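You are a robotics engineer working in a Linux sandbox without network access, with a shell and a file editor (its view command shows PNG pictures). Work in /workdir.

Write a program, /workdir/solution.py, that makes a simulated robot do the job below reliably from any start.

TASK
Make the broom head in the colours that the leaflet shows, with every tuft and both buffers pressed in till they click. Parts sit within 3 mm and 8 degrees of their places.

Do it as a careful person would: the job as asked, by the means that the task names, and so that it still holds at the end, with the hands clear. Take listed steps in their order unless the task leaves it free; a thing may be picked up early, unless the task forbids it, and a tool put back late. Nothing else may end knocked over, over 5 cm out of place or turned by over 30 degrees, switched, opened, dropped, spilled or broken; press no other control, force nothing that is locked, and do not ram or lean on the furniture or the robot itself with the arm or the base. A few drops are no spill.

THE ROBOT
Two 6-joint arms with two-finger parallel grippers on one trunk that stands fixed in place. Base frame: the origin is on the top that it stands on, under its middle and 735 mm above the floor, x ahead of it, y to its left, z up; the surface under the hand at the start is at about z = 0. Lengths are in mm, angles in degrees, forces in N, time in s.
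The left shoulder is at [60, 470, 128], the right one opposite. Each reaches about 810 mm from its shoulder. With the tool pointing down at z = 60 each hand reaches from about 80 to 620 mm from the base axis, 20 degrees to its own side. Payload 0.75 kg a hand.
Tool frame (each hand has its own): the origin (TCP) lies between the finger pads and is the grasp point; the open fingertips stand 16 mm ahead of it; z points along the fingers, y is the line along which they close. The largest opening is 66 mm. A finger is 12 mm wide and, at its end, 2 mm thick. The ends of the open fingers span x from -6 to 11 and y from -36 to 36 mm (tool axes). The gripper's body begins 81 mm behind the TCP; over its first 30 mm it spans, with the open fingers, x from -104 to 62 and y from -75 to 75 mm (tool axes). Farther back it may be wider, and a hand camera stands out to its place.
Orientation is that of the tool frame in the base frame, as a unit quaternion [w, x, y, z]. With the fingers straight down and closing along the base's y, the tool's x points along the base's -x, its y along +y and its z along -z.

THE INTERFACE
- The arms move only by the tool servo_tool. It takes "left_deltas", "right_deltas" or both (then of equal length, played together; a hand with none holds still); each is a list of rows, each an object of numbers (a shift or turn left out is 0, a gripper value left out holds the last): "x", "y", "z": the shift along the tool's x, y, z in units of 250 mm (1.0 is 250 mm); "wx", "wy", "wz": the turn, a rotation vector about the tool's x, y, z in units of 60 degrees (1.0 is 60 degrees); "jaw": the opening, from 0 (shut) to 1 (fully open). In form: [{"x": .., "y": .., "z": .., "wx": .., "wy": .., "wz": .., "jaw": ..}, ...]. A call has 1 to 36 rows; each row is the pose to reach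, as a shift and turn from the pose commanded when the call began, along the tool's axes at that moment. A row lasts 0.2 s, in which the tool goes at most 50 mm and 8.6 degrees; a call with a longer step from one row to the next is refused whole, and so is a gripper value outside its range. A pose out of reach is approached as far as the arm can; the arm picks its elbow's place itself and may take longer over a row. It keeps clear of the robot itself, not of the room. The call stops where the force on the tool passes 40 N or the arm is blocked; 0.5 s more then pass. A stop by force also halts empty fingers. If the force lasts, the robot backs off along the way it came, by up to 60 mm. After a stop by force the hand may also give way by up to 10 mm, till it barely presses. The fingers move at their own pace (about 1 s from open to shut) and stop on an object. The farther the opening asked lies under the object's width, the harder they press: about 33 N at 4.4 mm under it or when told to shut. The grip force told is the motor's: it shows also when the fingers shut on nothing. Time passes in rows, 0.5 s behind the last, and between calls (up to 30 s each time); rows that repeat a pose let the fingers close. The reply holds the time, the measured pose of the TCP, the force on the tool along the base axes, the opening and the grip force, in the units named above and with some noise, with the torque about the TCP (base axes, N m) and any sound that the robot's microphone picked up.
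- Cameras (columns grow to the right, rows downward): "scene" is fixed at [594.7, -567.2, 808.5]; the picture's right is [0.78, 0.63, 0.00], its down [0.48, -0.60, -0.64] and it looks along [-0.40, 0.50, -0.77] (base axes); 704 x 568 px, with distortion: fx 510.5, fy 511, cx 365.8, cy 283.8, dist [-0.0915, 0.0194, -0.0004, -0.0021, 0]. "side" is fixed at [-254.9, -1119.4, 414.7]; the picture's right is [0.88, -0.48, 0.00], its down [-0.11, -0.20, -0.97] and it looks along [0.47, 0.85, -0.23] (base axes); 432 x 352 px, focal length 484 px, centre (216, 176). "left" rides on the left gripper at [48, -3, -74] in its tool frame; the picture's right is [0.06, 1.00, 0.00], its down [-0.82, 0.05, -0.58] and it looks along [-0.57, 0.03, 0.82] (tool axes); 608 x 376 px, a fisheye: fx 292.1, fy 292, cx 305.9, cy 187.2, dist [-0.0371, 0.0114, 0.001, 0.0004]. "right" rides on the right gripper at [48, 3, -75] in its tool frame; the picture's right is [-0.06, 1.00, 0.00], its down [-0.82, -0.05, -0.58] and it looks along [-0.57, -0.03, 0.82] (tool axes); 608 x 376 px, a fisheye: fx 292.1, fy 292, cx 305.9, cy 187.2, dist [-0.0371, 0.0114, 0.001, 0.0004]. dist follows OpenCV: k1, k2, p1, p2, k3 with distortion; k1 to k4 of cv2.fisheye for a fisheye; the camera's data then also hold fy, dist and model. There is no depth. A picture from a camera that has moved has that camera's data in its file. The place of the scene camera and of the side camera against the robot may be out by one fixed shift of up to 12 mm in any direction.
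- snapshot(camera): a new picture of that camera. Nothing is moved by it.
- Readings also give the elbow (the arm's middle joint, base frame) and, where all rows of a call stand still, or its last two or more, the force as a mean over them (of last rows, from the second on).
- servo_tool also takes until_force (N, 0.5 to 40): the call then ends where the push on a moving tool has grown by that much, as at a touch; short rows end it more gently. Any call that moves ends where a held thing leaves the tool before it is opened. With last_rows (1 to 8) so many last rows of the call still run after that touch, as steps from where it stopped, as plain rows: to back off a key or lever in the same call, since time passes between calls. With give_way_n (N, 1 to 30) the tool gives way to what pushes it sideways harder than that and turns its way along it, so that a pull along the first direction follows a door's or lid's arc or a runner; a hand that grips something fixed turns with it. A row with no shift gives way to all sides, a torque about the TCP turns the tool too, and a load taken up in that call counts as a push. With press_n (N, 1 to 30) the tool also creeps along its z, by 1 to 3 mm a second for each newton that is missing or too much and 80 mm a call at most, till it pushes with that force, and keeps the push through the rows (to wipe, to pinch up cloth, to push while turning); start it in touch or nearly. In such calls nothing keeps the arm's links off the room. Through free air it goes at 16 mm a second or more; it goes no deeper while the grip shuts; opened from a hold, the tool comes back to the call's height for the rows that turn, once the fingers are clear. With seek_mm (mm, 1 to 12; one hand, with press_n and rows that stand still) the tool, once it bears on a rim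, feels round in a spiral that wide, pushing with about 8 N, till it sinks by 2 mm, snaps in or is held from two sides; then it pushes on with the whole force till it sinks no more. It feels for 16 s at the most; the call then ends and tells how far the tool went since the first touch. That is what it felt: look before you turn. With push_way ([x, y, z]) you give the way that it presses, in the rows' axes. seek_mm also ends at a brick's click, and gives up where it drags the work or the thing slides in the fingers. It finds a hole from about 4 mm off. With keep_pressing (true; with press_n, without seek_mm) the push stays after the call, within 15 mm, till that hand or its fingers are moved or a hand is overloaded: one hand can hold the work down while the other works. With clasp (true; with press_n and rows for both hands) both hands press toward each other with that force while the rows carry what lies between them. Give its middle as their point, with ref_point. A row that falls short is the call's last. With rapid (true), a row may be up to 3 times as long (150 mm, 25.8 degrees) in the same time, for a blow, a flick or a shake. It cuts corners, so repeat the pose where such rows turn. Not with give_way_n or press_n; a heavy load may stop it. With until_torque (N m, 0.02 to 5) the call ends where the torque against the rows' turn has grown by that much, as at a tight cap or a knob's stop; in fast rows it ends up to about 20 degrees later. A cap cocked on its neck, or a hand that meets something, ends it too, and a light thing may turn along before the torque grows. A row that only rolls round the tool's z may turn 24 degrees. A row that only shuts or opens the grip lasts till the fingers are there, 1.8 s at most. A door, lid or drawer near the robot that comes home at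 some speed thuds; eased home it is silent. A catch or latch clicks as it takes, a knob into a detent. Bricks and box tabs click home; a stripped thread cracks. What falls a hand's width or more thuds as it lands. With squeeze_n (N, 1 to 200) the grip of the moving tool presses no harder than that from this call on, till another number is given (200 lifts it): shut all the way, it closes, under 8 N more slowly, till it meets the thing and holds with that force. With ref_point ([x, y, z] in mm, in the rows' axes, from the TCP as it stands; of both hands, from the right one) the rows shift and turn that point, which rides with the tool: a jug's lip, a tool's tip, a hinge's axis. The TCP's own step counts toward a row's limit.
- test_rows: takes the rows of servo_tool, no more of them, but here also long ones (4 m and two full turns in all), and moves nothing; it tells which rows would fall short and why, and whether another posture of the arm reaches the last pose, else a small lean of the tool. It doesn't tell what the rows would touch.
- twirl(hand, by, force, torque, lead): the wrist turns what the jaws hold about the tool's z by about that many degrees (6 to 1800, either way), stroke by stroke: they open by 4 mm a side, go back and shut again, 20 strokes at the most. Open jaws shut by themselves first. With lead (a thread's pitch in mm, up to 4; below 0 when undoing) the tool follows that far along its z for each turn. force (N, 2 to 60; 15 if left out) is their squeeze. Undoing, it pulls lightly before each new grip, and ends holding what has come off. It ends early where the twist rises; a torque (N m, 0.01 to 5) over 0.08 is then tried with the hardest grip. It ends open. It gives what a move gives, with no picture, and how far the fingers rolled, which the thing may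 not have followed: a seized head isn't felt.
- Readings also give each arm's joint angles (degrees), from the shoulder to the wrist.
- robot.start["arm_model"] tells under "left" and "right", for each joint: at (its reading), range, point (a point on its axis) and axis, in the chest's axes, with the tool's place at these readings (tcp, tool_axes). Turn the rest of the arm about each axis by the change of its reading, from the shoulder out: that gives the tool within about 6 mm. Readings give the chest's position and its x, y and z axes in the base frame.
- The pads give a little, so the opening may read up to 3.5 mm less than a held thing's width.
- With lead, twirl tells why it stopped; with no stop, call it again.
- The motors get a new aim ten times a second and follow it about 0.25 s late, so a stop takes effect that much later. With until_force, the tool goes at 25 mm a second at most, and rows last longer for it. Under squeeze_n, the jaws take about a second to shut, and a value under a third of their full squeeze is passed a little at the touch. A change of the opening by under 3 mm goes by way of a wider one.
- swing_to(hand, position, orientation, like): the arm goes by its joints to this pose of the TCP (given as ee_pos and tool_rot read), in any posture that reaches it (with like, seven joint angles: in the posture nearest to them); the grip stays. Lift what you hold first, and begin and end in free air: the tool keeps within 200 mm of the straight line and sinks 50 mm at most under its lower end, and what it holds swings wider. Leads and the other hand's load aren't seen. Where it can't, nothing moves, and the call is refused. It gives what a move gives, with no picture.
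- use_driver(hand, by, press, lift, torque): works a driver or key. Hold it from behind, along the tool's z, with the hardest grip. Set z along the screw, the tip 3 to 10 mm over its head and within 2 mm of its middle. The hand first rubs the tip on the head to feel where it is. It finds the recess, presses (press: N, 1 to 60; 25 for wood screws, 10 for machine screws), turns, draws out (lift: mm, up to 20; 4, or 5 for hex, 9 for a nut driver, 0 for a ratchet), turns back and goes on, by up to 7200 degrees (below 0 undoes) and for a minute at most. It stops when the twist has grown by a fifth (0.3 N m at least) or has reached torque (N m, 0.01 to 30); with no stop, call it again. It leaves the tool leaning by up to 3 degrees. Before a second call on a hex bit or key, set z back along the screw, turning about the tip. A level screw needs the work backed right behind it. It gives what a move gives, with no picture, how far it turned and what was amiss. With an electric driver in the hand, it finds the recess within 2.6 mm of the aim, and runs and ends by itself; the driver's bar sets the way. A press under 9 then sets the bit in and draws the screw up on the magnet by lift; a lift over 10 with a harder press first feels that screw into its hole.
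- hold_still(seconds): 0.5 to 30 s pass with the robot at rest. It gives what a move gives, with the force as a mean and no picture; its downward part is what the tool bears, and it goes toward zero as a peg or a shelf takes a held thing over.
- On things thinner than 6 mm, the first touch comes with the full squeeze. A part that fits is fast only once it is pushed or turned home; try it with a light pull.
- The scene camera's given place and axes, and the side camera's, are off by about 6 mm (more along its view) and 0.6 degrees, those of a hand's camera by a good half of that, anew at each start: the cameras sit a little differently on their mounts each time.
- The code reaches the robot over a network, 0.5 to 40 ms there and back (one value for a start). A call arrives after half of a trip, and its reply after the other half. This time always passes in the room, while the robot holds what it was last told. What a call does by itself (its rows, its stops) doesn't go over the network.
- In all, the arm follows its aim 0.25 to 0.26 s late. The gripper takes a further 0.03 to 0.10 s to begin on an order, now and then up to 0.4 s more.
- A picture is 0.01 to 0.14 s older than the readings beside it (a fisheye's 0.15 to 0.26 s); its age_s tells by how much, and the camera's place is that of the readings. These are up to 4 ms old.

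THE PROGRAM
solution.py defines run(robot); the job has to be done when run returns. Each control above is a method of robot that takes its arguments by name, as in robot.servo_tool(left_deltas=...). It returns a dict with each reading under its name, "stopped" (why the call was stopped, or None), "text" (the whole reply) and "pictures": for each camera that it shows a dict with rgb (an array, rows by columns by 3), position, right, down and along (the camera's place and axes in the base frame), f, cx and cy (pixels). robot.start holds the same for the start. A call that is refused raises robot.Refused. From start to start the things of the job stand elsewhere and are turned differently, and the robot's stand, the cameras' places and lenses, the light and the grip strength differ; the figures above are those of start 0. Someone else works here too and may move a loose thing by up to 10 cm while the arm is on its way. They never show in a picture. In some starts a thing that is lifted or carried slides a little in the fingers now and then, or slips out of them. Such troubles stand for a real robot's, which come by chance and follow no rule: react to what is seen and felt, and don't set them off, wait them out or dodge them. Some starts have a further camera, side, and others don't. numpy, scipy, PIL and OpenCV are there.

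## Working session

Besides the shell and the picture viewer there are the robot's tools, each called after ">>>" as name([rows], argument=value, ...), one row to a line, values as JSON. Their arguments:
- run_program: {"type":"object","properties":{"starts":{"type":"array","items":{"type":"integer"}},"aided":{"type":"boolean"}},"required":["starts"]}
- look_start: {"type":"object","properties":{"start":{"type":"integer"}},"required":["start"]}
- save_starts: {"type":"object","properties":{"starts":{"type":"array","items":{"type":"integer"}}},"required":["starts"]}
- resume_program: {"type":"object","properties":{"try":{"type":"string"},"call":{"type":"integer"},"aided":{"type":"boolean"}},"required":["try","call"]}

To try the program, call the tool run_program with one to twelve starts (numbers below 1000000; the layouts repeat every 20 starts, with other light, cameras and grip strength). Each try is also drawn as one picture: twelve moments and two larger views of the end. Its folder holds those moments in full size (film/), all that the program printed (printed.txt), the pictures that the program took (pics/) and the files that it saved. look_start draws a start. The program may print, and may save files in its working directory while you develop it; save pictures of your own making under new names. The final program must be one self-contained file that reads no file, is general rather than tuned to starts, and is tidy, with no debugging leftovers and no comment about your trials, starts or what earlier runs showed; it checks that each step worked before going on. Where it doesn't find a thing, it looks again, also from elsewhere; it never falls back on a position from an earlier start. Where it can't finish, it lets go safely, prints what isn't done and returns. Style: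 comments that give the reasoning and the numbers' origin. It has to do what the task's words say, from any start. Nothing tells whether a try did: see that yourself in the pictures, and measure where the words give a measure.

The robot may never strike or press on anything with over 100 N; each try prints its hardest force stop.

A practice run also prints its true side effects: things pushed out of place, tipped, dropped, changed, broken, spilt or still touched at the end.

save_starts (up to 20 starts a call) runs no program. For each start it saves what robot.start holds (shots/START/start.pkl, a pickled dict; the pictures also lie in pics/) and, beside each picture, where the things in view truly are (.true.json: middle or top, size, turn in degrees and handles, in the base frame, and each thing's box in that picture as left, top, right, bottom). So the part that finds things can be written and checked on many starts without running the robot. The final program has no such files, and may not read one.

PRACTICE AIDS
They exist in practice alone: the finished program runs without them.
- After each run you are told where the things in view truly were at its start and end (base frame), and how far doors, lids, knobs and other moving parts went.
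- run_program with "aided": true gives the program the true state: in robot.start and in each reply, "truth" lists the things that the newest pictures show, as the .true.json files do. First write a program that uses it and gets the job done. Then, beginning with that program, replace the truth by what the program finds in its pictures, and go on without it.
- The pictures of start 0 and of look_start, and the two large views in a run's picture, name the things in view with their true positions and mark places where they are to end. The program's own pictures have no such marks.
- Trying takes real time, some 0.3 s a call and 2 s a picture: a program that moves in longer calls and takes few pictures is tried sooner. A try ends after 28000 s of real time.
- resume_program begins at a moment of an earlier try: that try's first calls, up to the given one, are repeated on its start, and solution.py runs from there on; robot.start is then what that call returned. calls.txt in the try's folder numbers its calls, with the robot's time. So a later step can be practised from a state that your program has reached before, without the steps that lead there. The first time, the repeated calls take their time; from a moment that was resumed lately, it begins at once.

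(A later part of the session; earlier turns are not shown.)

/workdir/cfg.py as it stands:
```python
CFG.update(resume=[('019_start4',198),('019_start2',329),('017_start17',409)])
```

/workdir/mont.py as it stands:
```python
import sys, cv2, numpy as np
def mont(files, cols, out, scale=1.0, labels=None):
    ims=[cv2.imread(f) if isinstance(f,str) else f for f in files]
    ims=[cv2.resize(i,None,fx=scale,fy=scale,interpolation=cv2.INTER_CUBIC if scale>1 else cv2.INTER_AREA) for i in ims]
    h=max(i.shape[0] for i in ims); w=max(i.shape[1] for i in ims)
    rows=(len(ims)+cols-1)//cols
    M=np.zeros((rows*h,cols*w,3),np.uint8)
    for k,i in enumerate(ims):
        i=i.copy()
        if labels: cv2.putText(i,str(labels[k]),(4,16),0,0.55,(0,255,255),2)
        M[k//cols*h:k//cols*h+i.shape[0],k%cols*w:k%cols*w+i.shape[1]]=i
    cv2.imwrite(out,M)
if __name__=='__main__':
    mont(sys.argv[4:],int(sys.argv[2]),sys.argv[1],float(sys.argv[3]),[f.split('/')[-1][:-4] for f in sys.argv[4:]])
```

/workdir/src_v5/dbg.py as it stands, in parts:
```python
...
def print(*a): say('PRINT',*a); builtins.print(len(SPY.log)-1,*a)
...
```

>>> run_program(starts=[20,21,22,23,24,25,26,27,28,29,30,31])

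```text
start 20: the program ran to its end; ended at 1321 s after 1007 calls; force stops 0; side effects: none; picture: runs/022_start20/film.png
truly, at the start (base frame, mm): cream tuft middle [442.0, 222.0, 52.0], turned -105.0 degrees; cream tuft middle [431.0, 50.0, 52.0], turned -146.0 degrees; cream tuft middle [492.0, -181.0, 52.0], turned 169.0 degrees; cream tuft middle [389.0, 356.0, 52.0], turned -37.0 degrees; cream tuft middle [277.0, 340.0, 52.0], turned -142.0 degrees; cream tuft middle [489.0, 203.0, 52.0], turned -110.0 degrees; golden tuft middle [475.0, -134.0, 52.0], turned 113.0 degrees; golden tuft middle [426.0, -136.0, 52.0], turned 140.0 degrees; golden tuft middle [291.0, -349.0, 52.0], turned -60.0 degrees; golden tuft middle [508.0, -299.0, 52.0], turned -86.0 degrees; dark brown tuft middle [419.0, 3.0, 52.0], turned 23.0 degrees; dark brown tuft middle [422.0, -411.0, 52.0], turned 90.0 degrees; dark brown tuft middle [336.0, -424.0, 52.0], turned -122.0 degrees; dark brown tuft middle [322.0, 185.0, 52.0], turned -77.0 degrees; rubber buffer middle [288.0, 245.0, 20.0], turned -88.0 degrees; rubber buffer middle [316.0, -281.0, 20.0], turned 147.0 degrees
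truly, at the end (base frame, mm): cream tuft middle [239.0, 5.0, 62.0], turned -106.0 degrees; cream tuft middle [281.0, -35.0, 62.0], turned -161.0 degrees; cream tuft middle [281.0, -75.0, 62.0], turned 78.0 degrees; cream tuft middle [239.0, -35.0, 62.0], turned -14.0 degrees; cream tuft middle [281.0, 5.0, 62.0], turned 98.0 degrees; cream tuft middle [239.0, -75.0, 62.0], turned -140.0 degrees; golden tuft middle [239.0, 45.0, 62.0], turned 158.0 degrees; golden tuft middle [239.0, -115.0, 62.0], turned 170.0 degrees; golden tuft middle [281.0, -115.0, 62.0], turned -61.0 degrees; golden tuft middle [281.0, 45.0, 62.0], turned -11.0 degrees; dark brown tuft middle [239.0, 85.0, 62.0], turned -23.0 degrees; dark brown tuft middle [239.0, -155.0, 62.0], turned -150.0 degrees; dark brown tuft middle [281.0, -155.0, 62.0], turned 14.0 degrees; dark brown tuft middle [281.0, 85.0, 62.0], turned -78.0 degrees; rubber buffer middle [260.0, 128.0, 30.0], turned -75.0 degrees; rubber buffer middle [260.0, -198.0, 30.0], turned -108.0 degrees
Trying again: the left arm was stopped in row 8 (left hand): the held thing left the tool; the commanded pose is now the measured one
Trying again: no dark part is found that can be brought to a seat
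Not sure: the dark part at [ 243. -153.] was pressed, but gave no click.

start 21: the program ran to its end; ended at 966 s after 763 calls; force stops 0; side effects: none; picture: runs/022_start21/film.png
truly, at the start (base frame, mm): cream tuft middle [458.0, 313.0, 52.0], turned -128.0 degrees; cream tuft middle [315.0, 376.0, 40.0], turned 141.0 degrees; cream tuft middle [458.0, -361.0, 52.0], turned -156.0 degrees; cream tuft middle [460.0, 185.0, 52.0], turned -76.0 degrees; cream tuft middle [349.0, 62.0, 52.0], turned -77.0 degrees; cream tuft middle [294.0, 173.0, 52.0], turned -118.0 degrees; golden tuft middle [333.0, -135.0, 52.0], turned 41.0 degrees; golden tuft middle [360.0, -399.0, 52.0], turned 33.0 degrees; golden tuft middle [279.0, -382.0, 52.0], turned -132.0 degrees; golden tuft middle [465.0, -254.0, 52.0], turned 70.0 degrees; dark brown tuft middle [307.0, 238.0, 52.0], turned 71.0 degrees; dark brown tuft middle [327.0, -196.0, 52.0], turned 62.0 degrees; dark brown tuft middle [465.0, -121.0, 52.0], turned 85.0 degrees; dark brown tuft middle [468.0, 258.0, 52.0], turned 156.0 degrees; rubber buffer middle [374.0, -25.0, 20.0], turned 46.0 degrees; rubber buffer middle [289.0, -270.0, 20.0], turned -107.0 degrees
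truly, at the end (base frame, mm): cream tuft middle [238.0, 5.0, 62.0], turned -67.0 degrees; cream tuft middle [280.0, 5.0, 62.0], turned 142.0 degrees; cream tuft middle [280.0, -75.0, 62.0], turned -112.0 degrees; cream tuft middle [280.0, -35.0, 62.0], turned -152.0 degrees; cream tuft middle [238.0, -35.0, 62.0], turned -107.0 degrees; cream tuft middle [238.0, -75.0, 62.0], turned -57.0 degrees; golden tuft middle [280.0, 45.0, 62.0], turned 25.0 degrees; golden tuft middle [238.0, -115.0, 62.0], turned 63.0 degrees; golden tuft middle [238.0, 45.0, 62.0], turned -133.0 degrees; golden tuft middle [280.0, -115.0, 62.0], turned -139.0 degrees; dark brown tuft middle [238.0, 85.0, 62.0], turned 26.0 degrees; dark brown tuft middle [280.0, -155.0, 62.0], turned 152.0 degrees; dark brown tuft middle [238.0, -155.0, 62.0], turned 129.0 degrees; dark brown tuft middle [280.0, 85.0, 62.0], turned 111.0 degrees; rubber buffer middle [259.0, 128.0, 30.0], turned 89.0 degrees; rubber buffer middle [259.0, -198.0, 30.0], turned -124.0 degrees
Trying again: the fingers did not close on the buffer part
Done: all tufts and both buffers clicked home.

start 22: the program ran to its end; ended at 1448 s after 1023 calls; force stops 1, the hardest at 44 N; side effects: none; picture: runs/022_start22/film.png
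truly, at the start (base frame, mm): cream tuft middle [315.0, 30.0, 52.0], turned -79.0 degrees; cream tuft middle [290.0, 110.0, 52.0], turned 170.0 degrees; cream tuft middle [408.0, -75.0, 52.0], turned 79.0 degrees; cream tuft middle [435.0, 35.0, 52.0], turned 155.0 degrees; cream tuft middle [454.0, 342.0, 52.0], turned 130.0 degrees; cream tuft middle [321.0, 452.0, 25.0], turned 166.0 degrees; golden tuft middle [416.0, -357.0, 52.0], turned -175.0 degrees; golden tuft middle [273.0, -348.0, 52.0], turned -45.0 degrees; golden tuft middle [506.0, -306.0, 10.0], turned -104.0 degrees; golden tuft middle [375.0, 78.0, 52.0], turned 131.0 degrees; dark brown tuft middle [430.0, 267.0, 52.0], turned 114.0 degrees; dark brown tuft middle [346.0, -71.0, 52.0], turned 156.0 degrees; dark brown tuft middle [411.0, -278.0, 52.0], turned 69.0 degrees; dark brown tuft middle [225.0, 237.0, 52.0], turned 134.0 degrees; rubber buffer middle [428.0, -199.0, 20.0], turned -149.0 degrees; rubber buffer middle [437.0, 94.0, 20.0], turned 83.0 degrees
truly, at the end (base frame, mm): cream tuft middle [231.0, 15.0, 62.0], turned -110.0 degrees; cream tuft middle [188.0, 55.0, 62.0], turned -100.0 degrees; cream tuft middle [231.0, -25.0, 62.0], turned -177.0 degrees; cream tuft middle [189.0, -25.0, 62.0], turned -144.0 degrees; cream tuft middle [230.0, 55.0, 62.0], turned 71.0 degrees; cream tuft middle [189.0, 15.0, 62.0], turned -33.0 degrees; golden tuft middle [231.0, -65.0, 62.0], turned -146.0 degrees; golden tuft middle [188.0, 95.0, 62.0], turned -45.0 degrees; golden tuft middle [189.0, -65.0, 62.0], turned 151.0 degrees; golden tuft middle [230.0, 95.0, 62.0], turned 84.0 degrees; dark brown tuft middle [230.0, 135.0, 62.0], turned 83.0 degrees; dark brown tuft middle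 [189.0, -105.0, 62.0], turned 125.0 degrees; dark brown tuft middle [231.0, -105.0, 62.0], turned 175.0 degrees; dark brown tuft middle [188.0, 135.0, 62.0], turned 87.0 degrees; rubber buffer middle [210.0, -148.0, 30.0], turned -150.0 degrees; rubber buffer middle [209.0, 178.0, 30.0], turned 87.0 degrees
Trying again: something is in the fingers' way to the cream part
Trying again: the left arm was stopped in row 1 (left hand): the force on the tool passed its limit at 44 N (the readings are from after the stop); the commanded pose is now the measured one
Done: all tufts and both buffers clicked home.

start 23: the program ran to its end; ended at 1695 s after 1262 calls; force stops 0; side effects: none; picture: runs/022_start23/film.png
truly, at the start (base frame, mm): cream tuft middle [487.0, 211.0, 52.0], turned -67.0 degrees; cream tuft middle [484.0, 343.0, 52.0], turned -44.0 degrees; cream tuft middle [327.0, -199.0, 52.0], turned 157.0 degrees; cream tuft middle [471.0, 126.0, 52.0], turned -56.0 degrees; cream tuft middle [448.0, 414.0, 52.0], turned 27.0 degrees; cream tuft middle [309.0, 393.0, 52.0], turned -132.0 degrees; golden tuft middle [302.0, -382.0, 10.0], turned -2.0 degrees; golden tuft middle [416.0, -11.0, 52.0], turned 68.0 degrees; golden tuft middle [354.0, 34.0, 52.0], turned 53.0 degrees; golden tuft middle [475.0, -173.0, 52.0], turned 92.0 degrees; dark brown tuft middle [272.0, 268.0, 52.0], turned -97.0 degrees; dark brown tuft middle [415.0, 80.0, 52.0], turned -34.0 degrees; dark brown tuft middle [489.0, -104.0, 52.0], turned -31.0 degrees; dark brown tuft middle [259.0, 400.0, 52.0], turned -53.0 degrees; rubber buffer middle [414.0, 154.0, 20.0], turned -115.0 degrees; rubber buffer middle [273.0, -189.0, 20.0], turned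 -20.0 degrees
truly, at the end (base frame, mm): cream tuft middle [280.0, 64.0, 62.0], turned -160.0 degrees; cream tuft middle [280.0, 24.0, 62.0], turned 180.0 degrees; cream tuft middle [238.0, 24.0, 62.0], turned 171.0 degrees; cream tuft middle [238.0, 64.0, 62.0], turned -102.0 degrees; cream tuft middle [280.0, 104.0, 62.0], turned -101.0 degrees; cream tuft middle [238.0, 104.0, 62.0], turned -120.0 degrees; golden tuft middle [238.0, -16.0, 62.0], turned 105.0 degrees; golden tuft middle [280.0, 144.0, 62.0], turned 37.0 degrees; golden tuft middle [238.0, 144.0, 62.0], turned 38.0 degrees; golden tuft middle [280.0, -16.0, 62.0], turned 164.0 degrees; dark brown tuft middle [238.0, -56.0, 62.0], turned 158.0 degrees; dark brown tuft middle [238.0, 184.0, 62.0], turned -80.0 degrees; dark brown tuft middle [280.0, -56.0, 62.0], turned 90.0 degrees; dark brown tuft middle [280.0, 184.0, 62.0], turned 156.0 degrees; rubber buffer middle [259.0, 227.0, 30.0], turned -130.0 degrees; rubber buffer middle [259.0, -99.0, 30.0], turned -51.0 degrees
Trying again: the fingers did not close on the buffer part
Trying again: no golden part is found that can be brought to a seat
Trying again: no golden part is found that can be brought to a seat
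Trying again: the golden part is no longer where it was
Trying again: no golden part is found that can be brought to a seat
Trying again: no golden part is found that can be brought to a seat
Not sure: the golden part at [240. 143.] was pressed, but gave no click.
Not sure: the golden part at [240. 143.] was pressed, but gave no click.
Not sure: the golden part at [240. 143.] was pressed, but gave no click.
Not sure: the golden part at [240. 143.] was pressed, but gave no click.

start 24: the program ran to its end; ended at 1910 s after 1355 calls; force stops 0; side effects: none; picture: runs/022_start24/film.png
truly, at the start (base frame, mm): cream tuft middle [381.0, -48.0, 52.0], turned -168.0 degrees; cream tuft middle [240.0, 211.0, 52.0], turned -54.0 degrees; cream tuft middle [421.0, 83.0, 52.0], turned 175.0 degrees; cream tuft middle [245.0, 151.0, 52.0], turned -162.0 degrees; cream tuft middle [320.0, 304.0, 52.0], turned -134.0 degrees; cream tuft middle [347.0, -101.0, 52.0], turned 178.0 degrees; golden tuft middle [411.0, -305.0, 52.0], turned 75.0 degrees; golden tuft middle [405.0, -253.0, 52.0], turned 108.0 degrees; golden tuft middle [422.0, -372.0, 52.0], turned -88.0 degrees; golden tuft middle [423.0, -165.0, 52.0], turned 92.0 degrees; dark brown tuft middle [394.0, -120.0, 52.0], turned -95.0 degrees; dark brown tuft middle [314.0, -463.0, 52.0], turned 100.0 degrees; dark brown tuft middle [365.0, -172.0, 52.0], turned -16.0 degrees; dark brown tuft middle [428.0, 215.0, 52.0], turned -132.0 degrees; rubber buffer middle [378.0, 297.0, 20.0], turned -9.0 degrees; rubber buffer middle [238.0, -326.0, 20.0], turned 39.0 degrees
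truly, at the end (base frame, mm): cream tuft middle [231.0, -125.0, 62.0], turned -139.0 degrees; cream tuft middle [240.0, 211.0, 52.0], turned -54.0 degrees; cream tuft middle [230.0, -85.0, 62.0], turned 128.0 degrees; cream tuft middle [188.0, -45.0, 62.0], turned -73.0 degrees; cream tuft middle [230.0, -45.0, 62.0], turned 135.0 degrees; cream tuft middle [188.0, -85.0, 62.0], turned 177.0 degrees; golden tuft middle [230.0, -5.0, 62.0], turned 77.0 degrees; golden tuft middle [189.0, -165.0, 62.0], turned 78.0 degrees; golden tuft middle [231.0, -165.0, 62.0], turned -59.0 degrees; golden tuft middle [188.0, -5.0, 62.0], turned -177.0 degrees; dark brown tuft middle [192.0, -126.0, 62.0], turned -63.0 degrees; dark brown tuft middle [231.0, -205.0, 62.0], turned -110.0 degrees; dark brown tuft middle [189.0, -205.0, 62.0], turned 29.0 degrees; dark brown tuft middle [230.0, 35.0, 62.0], turned 138.0 degrees; rubber buffer middle [378.0, 297.0, 20.0], turned -9.0 degrees; rubber buffer middle [238.0, -326.0, 20.0], turned 39.0 degrees
Trying again: no dark part is found that can be brought to a seat
Trying again: no dark part is found that can be brought to a seat
Trying again: no dark part is found that can be brought to a seat
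Trying again: no dark part is found that can be brought to a seat
Trying again: no dark part is found that can be brought to a seat
Trying again: no dark part is found that can be brought to a seat
Trying again: no dark part is found that can be brought to a seat
Trying again: no dark part is found that can be brought to a seat
Trying again: no dark part is found that can be brought to a seat
Stopped: no dark part is found that can be brought to a seat
Not done: 1 dark part(s) are not set.
Not done: 2 buffer part(s) are not set.
Not sure: the cream part at [ 189. -129.] was pressed, but gave no click.

start 25: the program ran to its end; ended at 1055 s after 795 calls; force stops 0; side effects: none; picture: runs/022_start25/film.png
truly, at the start (base frame, mm): cream tuft middle [443.0, -7.0, 52.0], turned -91.0 degrees; cream tuft middle [367.0, 428.0, 52.0], turned -38.0 degrees; cream tuft middle [487.0, 161.0, 52.0], turned 18.0 degrees; cream tuft middle [272.0, 387.0, 52.0], turned 135.0 degrees; cream tuft middle [339.0, 65.0, 52.0], turned -139.0 degrees; cream tuft middle [316.0, 472.0, 40.0], turned 95.0 degrees; golden tuft middle [477.0, -76.0, 52.0], turned -22.0 degrees; golden tuft middle [375.0, 1.0, 52.0], turned 37.0 degrees; golden tuft middle [281.0, -215.0, 52.0], turned 69.0 degrees; golden tuft middle [439.0, -314.0, 52.0], turned 46.0 degrees; dark brown tuft middle [313.0, 308.0, 52.0], turned -2.0 degrees; dark brown tuft middle [449.0, -188.0, 52.0], turned 36.0 degrees; dark brown tuft middle [268.0, -304.0, 52.0], turned -114.0 degrees; dark brown tuft middle [456.0, 224.0, 52.0], turned -31.0 degrees; rubber buffer middle [269.0, 275.0, 20.0], turned -85.0 degrees; rubber buffer middle [457.0, 41.0, 20.0], turned 89.0 degrees
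truly, at the end (base frame, mm): cream tuft middle [238.0, 26.0, 62.0], turned -137.0 degrees; cream tuft middle [280.0, 106.0, 62.0], turned 173.0 degrees; cream tuft middle [280.0, 26.0, 62.0], turned -44.0 degrees; cream tuft middle [238.0, 106.0, 62.0], turned -135.0 degrees; cream tuft middle [280.0, 66.0, 62.0], turned 175.0 degrees; cream tuft middle [238.0, 66.0, 62.0], turned 170.0 degrees; golden tuft middle [238.0, 146.0, 62.0], turned 52.0 degrees; golden tuft middle [280.0, 146.0, 62.0], turned -38.0 degrees; golden tuft middle [238.0, -14.0, 62.0], turned 112.0 degrees; golden tuft middle [280.0, -14.0, 62.0], turned 150.0 degrees; dark brown tuft middle [280.0, 186.0, 62.0], turned -108.0 degrees; dark brown tuft middle [239.0, -54.0, 62.0], turned 19.0 degrees; dark brown tuft middle [281.0, -54.0, 62.0], turned -9.0 degrees; dark brown tuft middle [238.0, 186.0, 62.0], turned -122.0 degrees; rubber buffer middle [259.0, 229.0, 30.0], turned 123.0 degrees; rubber buffer middle [260.0, -97.0, 30.0], turned 133.0 degrees
Trying again: the left arm was stopped in row 10 (left hand): the held thing left the tool; the commanded pose is now the measured one
Trying again: the buffer part is no longer where it was
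Done: all tufts and both buffers clicked home.

start 26: the program ran to its end; ended at 856 s after 656 calls; force stops 0; side effects: none; picture: runs/022_start26/film.png
truly, at the start (base frame, mm): cream tuft middle [501.0, 360.0, 52.0], turned -165.0 degrees; cream tuft middle [297.0, 440.0, 52.0], turned -179.0 degrees; cream tuft middle [488.0, -1.0, 52.0], turned -24.0 degrees; cream tuft middle [490.0, 143.0, 52.0], turned -170.0 degrees; cream tuft middle [429.0, 168.0, 52.0], turned -134.0 degrees; cream tuft middle [267.0, 338.0, 52.0], turned 137.0 degrees; golden tuft middle [365.0, -288.0, 52.0], turned -31.0 degrees; golden tuft middle [402.0, -35.0, 52.0], turned -85.0 degrees; golden tuft middle [317.0, -331.0, 52.0], turned -137.0 degrees; golden tuft middle [300.0, -227.0, 52.0], turned 3.0 degrees; dark brown tuft middle [480.0, 291.0, 52.0], turned 105.0 degrees; dark brown tuft middle [429.0, -320.0, 52.0], turned -162.0 degrees; dark brown tuft middle [374.0, 15.0, 52.0], turned -129.0 degrees; dark brown tuft middle [459.0, 236.0, 52.0], turned -175.0 degrees; rubber buffer middle [260.0, -180.0, 20.0], turned -102.0 degrees; rubber buffer middle [336.0, 92.0, 20.0], turned 163.0 degrees
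truly, at the end (base frame, mm): cream tuft middle [238.0, 104.0, 62.0], turned -120.0 degrees; cream tuft middle [280.0, 105.0, 62.0], turned 151.0 degrees; cream tuft middle [238.0, 64.0, 62.0], turned -70.0 degrees; cream tuft middle [280.0, 65.0, 62.0], turned 99.0 degrees; cream tuft middle [238.0, 24.0, 62.0], turned -122.0 degrees; cream tuft middle [280.0, 25.0, 62.0], turned -14.0 degrees; golden tuft middle [238.0, -16.0, 62.0], turned 28.0 degrees; golden tuft middle [280.0, 145.0, 62.0], turned -114.0 degrees; golden tuft middle [280.0, -15.0, 62.0], turned -123.0 degrees; golden tuft middle [238.0, 144.0, 62.0], turned 95.0 degrees; dark brown tuft middle [280.0, 185.0, 62.0], turned 88.0 degrees; dark brown tuft middle [280.0, -55.0, 62.0], turned -133.0 degrees; dark brown tuft middle [238.0, -56.0, 62.0], turned -99.0 degrees; dark brown tuft middle [238.0, 184.0, 62.0], turned 93.0 degrees; rubber buffer middle [259.0, -98.0, 30.0], turned -14.0 degrees; rubber buffer middle [259.0, 228.0, 30.0], turned -123.0 degrees
Done: all tufts and both buffers clicked home.

start 27: the program ran to its end; ended at 855 s after 668 calls; force stops 0; side effects: none; picture: runs/022_start27/film.png
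truly, at the start (base frame, mm): cream tuft middle [341.0, 392.0, 52.0], turned 14.0 degrees; cream tuft middle [455.0, 311.0, 52.0], turned 154.0 degrees; cream tuft middle [470.0, -200.0, 52.0], turned 11.0 degrees; cream tuft middle [421.0, -20.0, 52.0], turned -44.0 degrees; cream tuft middle [430.0, 88.0, 52.0], turned 5.0 degrees; cream tuft middle [423.0, 395.0, 52.0], turned 52.0 degrees; golden tuft middle [484.0, 84.0, 52.0], turned 3.0 degrees; golden tuft middle [434.0, -345.0, 52.0], turned 49.0 degrees; golden tuft middle [309.0, -374.0, 52.0], turned -28.0 degrees; golden tuft middle [483.0, -14.0, 52.0], turned 13.0 degrees; dark brown tuft middle [470.0, 240.0, 52.0], turned 82.0 degrees; dark brown tuft middle [371.0, 9.0, 52.0], turned -63.0 degrees; dark brown tuft middle [494.0, -334.0, 52.0], turned -123.0 degrees; dark brown tuft middle [262.0, 272.0, 52.0], turned -174.0 degrees; rubber buffer middle [312.0, 266.0, 20.0], turned 175.0 degrees; rubber buffer middle [364.0, -69.0, 20.0], turned -41.0 degrees
truly, at the end (base frame, mm): cream tuft middle [238.0, 55.0, 62.0], turned 90.0 degrees; cream tuft middle [280.0, -25.0, 62.0], turned 139.0 degrees; cream tuft middle [238.0, -25.0, 62.0], turned -19.0 degrees; cream tuft middle [238.0, 15.0, 62.0], turned -14.0 degrees; cream tuft middle [280.0, 15.0, 62.0], turned -57.0 degrees; cream tuft middle [280.0, 55.0, 62.0], turned 5.0 degrees; golden tuft middle [280.0, 95.0, 62.0], turned -42.0 degrees; golden tuft middle [238.0, 95.0, 62.0], turned 155.0 degrees; golden tuft middle [280.0, -65.0, 62.0], turned -28.0 degrees; golden tuft middle [238.0, -65.0, 62.0], turned 9.0 degrees; dark brown tuft middle [238.0, 135.0, 62.0], turned 98.0 degrees; dark brown tuft middle [238.0, -105.0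, 62.0], turned -79.0 degrees; dark brown tuft middle [280.0, -105.0, 62.0], turned -94.0 degrees; dark brown tuft middle [280.0, 135.0, 62.0], turned -160.0 degrees; rubber buffer middle [259.0, 178.0, 30.0], turned 69.0 degrees; rubber buffer middle [259.0, -148.0, 30.0], turned -87.0 degrees
Done: all tufts and both buffers clicked home.

start 28: the program ran to its end; ended at 945 s after 726 calls; force stops 0; side effects: none; picture: runs/022_start28/film.png
truly, at the start (base frame, mm): cream tuft middle [236.0, 342.0, 52.0], turned -118.0 degrees; cream tuft middle [407.0, 346.0, 52.0], turned -173.0 degrees; cream tuft middle [299.0, -341.0, 40.0], turned -75.0 degrees; cream tuft middle [373.0, 73.0, 52.0], turned 160.0 degrees; cream tuft middle [218.0, 391.0, 52.0], turned -117.0 degrees; cream tuft middle [436.0, 287.0, 52.0], turned 21.0 degrees; golden tuft middle [436.0, -119.0, 52.0], turned -48.0 degrees; golden tuft middle [423.0, -178.0, 52.0], turned -134.0 degrees; golden tuft middle [256.0, -251.0, 52.0], turned 67.0 degrees; golden tuft middle [254.0, -305.0, 52.0], turned 2.0 degrees; dark brown tuft middle [506.0, 344.0, 10.0], turned -91.0 degrees; dark brown tuft middle [346.0, -43.0, 52.0], turned -23.0 degrees; dark brown tuft middle [207.0, -227.0, 52.0], turned -68.0 degrees; dark brown tuft middle [383.0, 157.0, 52.0], turned -65.0 degrees; rubber buffer middle [430.0, -19.0, 20.0], turned 77.0 degrees; rubber buffer middle [296.0, 42.0, 20.0], turned -119.0 degrees
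truly, at the end (base frame, mm): cream tuft middle [189.0, 25.0, 62.0], turned -15.0 degrees; cream tuft middle [188.0, 105.0, 62.0], turned -113.0 degrees; cream tuft middle [231.0, 25.0, 62.0], turned -75.0 degrees; cream tuft middle [189.0, 65.0, 62.0], turned 130.0 degrees; cream tuft middle [230.0, 105.0, 62.0], turned -132.0 degrees; cream tuft middle [231.0, 65.0, 62.0], turned -85.0 degrees; golden tuft middle [230.0, 145.0, 62.0], turned 42.0 degrees; golden tuft middle [188.0, 145.0, 62.0], turned -134.0 degrees; golden tuft middle [189.0, -15.0, 62.0], turned 51.0 degrees; golden tuft middle [231.0, -15.0, 62.0], turned -14.0 degrees; dark brown tuft middle [189.0, -55.0, 62.0], turned 73.0 degrees; dark brown tuft middle [230.0, 185.0, 62.0], turned -54.0 degrees; dark brown tuft middle [231.0, -55.0, 62.0], turned -98.0 degrees; dark brown tuft middle [188.0, 185.0, 62.0], turned -34.0 degrees; rubber buffer middle [210.0, -98.0, 30.0], turned 104.0 degrees; rubber buffer middle [209.0, 228.0, 30.0], turned -59.0 degrees
Done: all tufts and both buffers clicked home.

start 29: the program ran to its end; ended at 985 s after 756 calls; force stops 0; side effects: none; picture: runs/022_start29/film.png
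truly, at the start (base frame, mm): cream tuft middle [452.0, 340.0, 52.0], turned -78.0 degrees; cream tuft middle [361.0, 122.0, 52.0], turned 134.0 degrees; cream tuft middle [228.0, -289.0, 52.0], turned 108.0 degrees; cream tuft middle [400.0, 395.0, 52.0], turned -144.0 degrees; cream tuft middle [391.0, 336.0, 52.0], turned -155.0 degrees; cream tuft middle [408.0, -68.0, 52.0], turned -7.0 degrees; golden tuft middle [279.0, 15.0, 52.0], turned -84.0 degrees; golden tuft middle [276.0, -153.0, 52.0], turned 132.0 degrees; golden tuft middle [424.0, -225.0, 52.0], turned 25.0 degrees; golden tuft middle [223.0, -220.0, 52.0], turned -64.0 degrees; dark brown tuft middle [415.0, 151.0, 52.0], turned 148.0 degrees; dark brown tuft middle [278.0, -268.0, 52.0], turned 126.0 degrees; dark brown tuft middle [418.0, -176.0, 52.0], turned -169.0 degrees; dark brown tuft middle [434.0, 77.0, 52.0], turned 123.0 degrees; rubber buffer middle [342.0, 16.0, 20.0], turned 40.0 degrees; rubber buffer middle [429.0, 19.0, 20.0], turned -80.0 degrees
truly, at the end (base frame, mm): cream tuft middle [188.0, 55.0, 62.0], turned -94.0 degrees; cream tuft middle [188.0, 15.0, 62.0], turned 42.0 degrees; cream tuft middle [188.0, -25.0, 62.0], turned 107.0 degrees; cream tuft middle [230.0, 56.0, 62.0], turned 155.0 degrees; cream tuft middle [230.0, -24.0, 62.0], turned 175.0 degrees; cream tuft middle [230.0, 16.0, 62.0], turned 38.0 degrees; golden tuft middle [230.0, 96.0, 62.0], turned -68.0 degrees; golden tuft middle [188.0, -65.0, 62.0], turned 116.0 degrees; golden tuft middle [230.0, -64.0, 62.0], turned 38.0 degrees; golden tuft middle [188.0, 95.0, 62.0], turned -80.0 degrees; dark brown tuft middle [230.0, 136.0, 62.0], turned 103.0 degrees; dark brown tuft middle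 [230.0, -104.0, 62.0], turned 125.0 degrees; dark brown tuft middle [188.0, -105.0, 62.0], turned 157.0 degrees; dark brown tuft middle [188.0, 135.0, 62.0], turned 153.0 degrees; rubber buffer middle [209.0, -148.0, 30.0], turned 40.0 degrees; rubber buffer middle [209.0, 178.0, 30.0], turned 179.0 degrees
Trying again: no room for the hand with the buffer part
Done: all tufts and both buffers clicked home.

start 30: the program ran to its end; ended at 862 s after 655 calls; force stops 0; side effects: none; picture: runs/022_start30/film.png
truly, at the start (base frame, mm): cream tuft middle [414.0, 42.0, 52.0], turned -56.0 degrees; cream tuft middle [495.0, 269.0, 52.0], turned -69.0 degrees; cream tuft middle [327.0, -193.0, 52.0], turned -15.0 degrees; cream tuft middle [366.0, -119.0, 52.0], turned -83.0 degrees; cream tuft middle [479.0, 76.0, 52.0], turned 13.0 degrees; cream tuft middle [362.0, 351.0, 52.0], turned -172.0 degrees; golden tuft middle [448.0, -409.0, 52.0], turned 120.0 degrees; golden tuft middle [489.0, -150.0, 52.0], turned -99.0 degrees; golden tuft middle [463.0, -12.0, 52.0], turned 73.0 degrees; golden tuft middle [295.0, -407.0, 52.0], turned -5.0 degrees; dark brown tuft middle [466.0, 157.0, 52.0], turned 5.0 degrees; dark brown tuft middle [464.0, -224.0, 52.0], turned 50.0 degrees; dark brown tuft middle [470.0, -338.0, 52.0], turned 65.0 degrees; dark brown tuft middle [324.0, 109.0, 52.0], turned -85.0 degrees; rubber buffer middle [259.0, 192.0, 20.0], turned 46.0 degrees; rubber buffer middle [442.0, -123.0, 20.0], turned -1.0 degrees
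truly, at the end (base frame, mm): cream tuft middle [238.0, -35.0, 62.0], turned -102.0 degrees; cream tuft middle [238.0, 5.0, 62.0], turned -39.0 degrees; cream tuft middle [280.0, -75.0, 62.0], turned 0.0 degrees; cream tuft middle [238.0, -75.0, 62.0], turned -166.0 degrees; cream tuft middle [280.0, -35.0, 62.0], turned -17.0 degrees; cream tuft middle [280.0, 5.0, 62.0], turned 66.0 degrees; golden tuft middle [281.0, -115.0, 62.0], turned -120.0 degrees; golden tuft middle [239.0, -115.0, 62.0], turned -115.0 degrees; golden tuft middle [280.0, 45.0, 62.0], turned -18.0 degrees; golden tuft middle [238.0, 45.0, 62.0], turned 131.0 degrees; dark brown tuft middle [238.0, 85.0, 62.0], turned -56.0 degrees; dark brown tuft middle [239.0, -155.0, 62.0], turned 34.0 degrees; dark brown tuft middle [281.0, -155.0, 62.0], turned 94.0 degrees; dark brown tuft middle [280.0, 85.0, 62.0], turned -117.0 degrees; rubber buffer middle [259.0, 128.0, 30.0], turned 59.0 degrees; rubber buffer middle [260.0, -198.0, 30.0], turned 25.0 degrees
Done: all tufts and both buffers clicked home.

start 31: the program ran to its end; ended at 1003 s after 726 calls; force stops 0; side effects: none; picture: runs/022_start31/film.png
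truly, at the start (base frame, mm): cream tuft middle [331.0, -43.0, 52.0], turned -78.0 degrees; cream tuft middle [283.0, 235.0, 52.0], turned -170.0 degrees; cream tuft middle [343.0, -481.0, 10.0], turned 177.0 degrees; cream tuft middle [477.0, 304.0, 52.0], turned 84.0 degrees; cream tuft middle [446.0, 242.0, 52.0], turned 148.0 degrees; cream tuft middle [362.0, 362.0, 52.0], turned -2.0 degrees; golden tuft middle [453.0, -311.0, 52.0], turned -23.0 degrees; golden tuft middle [441.0, 53.0, 52.0], turned 66.0 degrees; golden tuft middle [439.0, 1.0, 52.0], turned -99.0 degrees; golden tuft middle [366.0, -111.0, 52.0], turned 22.0 degrees; dark brown tuft middle [478.0, 174.0, 52.0], turned -59.0 degrees; dark brown tuft middle [355.0, -235.0, 52.0], turned -2.0 degrees; dark brown tuft middle [484.0, -32.0, 52.0], turned 21.0 degrees; dark brown tuft middle [466.0, 109.0, 52.0], turned -148.0 degrees; rubber buffer middle [481.0, -146.0, 20.0], turned 22.0 degrees; rubber buffer middle [449.0, -82.0, 20.0], turned -176.0 degrees
truly, at the end (base frame, mm): cream tuft middle [281.0, -75.0, 62.0], turned -170.0 degrees; cream tuft middle [239.0, -35.0, 62.0], turned 100.0 degrees; cream tuft middle [281.0, -35.0, 62.0], turned -47.0 degrees; cream tuft middle [238.0, 5.0, 62.0], turned 143.0 degrees; cream tuft middle [239.0, -75.0, 62.0], turned 147.0 degrees; cream tuft middle [280.0, 5.0, 62.0], turned -138.0 degrees; golden tuft middle [281.0, -115.0, 62.0], turned 5.0 degrees; golden tuft middle [280.0, 45.0, 62.0], turned 65.0 degrees; golden tuft middle [238.0, 45.0, 62.0], turned -99.0 degrees; golden tuft middle [239.0, -115.0, 62.0], turned 37.0 degrees; dark brown tuft middle [280.0, 85.0, 62.0], turned -89.0 degrees; dark brown tuft middle [281.0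, -155.0, 62.0], turned 89.0 degrees; dark brown tuft middle [239.0, -155.0, 62.0], turned 22.0 degrees; dark brown tuft middle [238.0, 85.0, 62.0], turned 166.0 degrees; rubber buffer middle [260.0, -198.0, 30.0], turned 18.0 degrees; rubber buffer middle [259.0, 128.0, 30.0], turned -43.0 degrees
Done: all tufts and both buffers clicked home.
```

```bash
cd /workdir; ls runs/022_start24/pics | head -8; ls runs/022_start24/pics | wc -l; cat runs/022_start24/pics/$(ls runs/022_start24/pics | grep json | sed -n 8p) | tr -d ' \n' | cut -c1-700; du -sh runs; df -h /workdir | tail -1; ls runs/022_start24/film
```

```text
000_left.json
000_left.png
000_right.json
000_right.png
000_scene.json
000_scene.png
000_side.json
000_side.png
672
{"position":[204.1,-45.8,251.0],"right":[-0.7989,0.6003,0.0368],"down":[0.5526,0.7085,0.439],"along":[0.2374,0.3711,-0.8977],"f":292.1,"cx":305.9,"cy":187.2,"fy":292.0,"dist":[-0.0371,0.0114,0.001,0.0004],"model":"fisheye","age_s":0.222}
4.0G	runs
/dev/vda        252G  5.8G   76G   8% /
00_0s.png
01_47s.png
02_108s.png
03_190s.png
04_295s.png
05_451s.png
06_617s.png
07_802s.png
08_996s.png
09_1257s.png
10_1554s.png
11_1910s.png
```

```bash
cd /workdir && python3 - <<'E'
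import cv2,glob,numpy as np
from mont import mont
fs=sorted(glob.glob('runs/022_start24/film/*.png')); print(cv2.imread(fs[0]).shape)
mont([cv2.imread(fs[i])[150:480,100:640] for i in (2,3,4,11)],2,'v/a.png')
E
ls runs/022_start24/pics | grep png | sed -n 40,75p | tr '\n' ' '
```

```text
(400, 640, 3)
1028_left.png 1031_left.png 1034_left.png 1037_left.png 1040_left.png 1043_left.png 1046_left.png 1049_left.png 104_right.png 1052_left.png 1055_left.png 1058_left.png 1061_left.png 1064_left.png 1070_left.png 1073_left.png 1076_left.png 1079_left.png 107_right.png 1082_left.png 1085_left.png 1088_left.png 1091_left.png 1094_left.png 1097_left.png 1100_left.png 1103_left.png 1106_left.png 1109_left.png 1113_right.png 1116_right.png 1119_right.png 111_right.png 1122_right.png 1126_right.png 1129_right.png 
```

View /workdir/v/a.png

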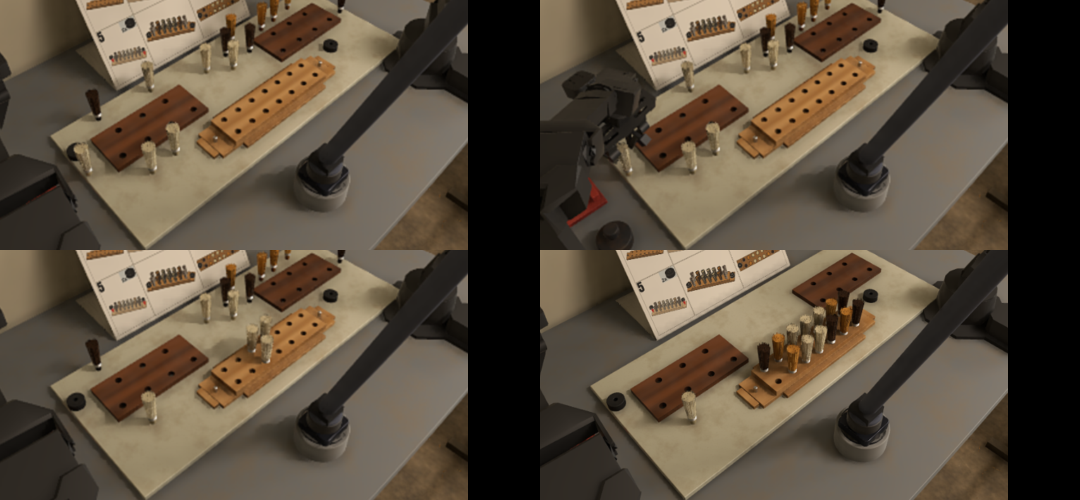

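```bash
cd /workdir && cp solution.py final_v5.py && echo "" > cfg.py
./mk.sh src/dbg.py cfg.py
```

```text
(no output)
```

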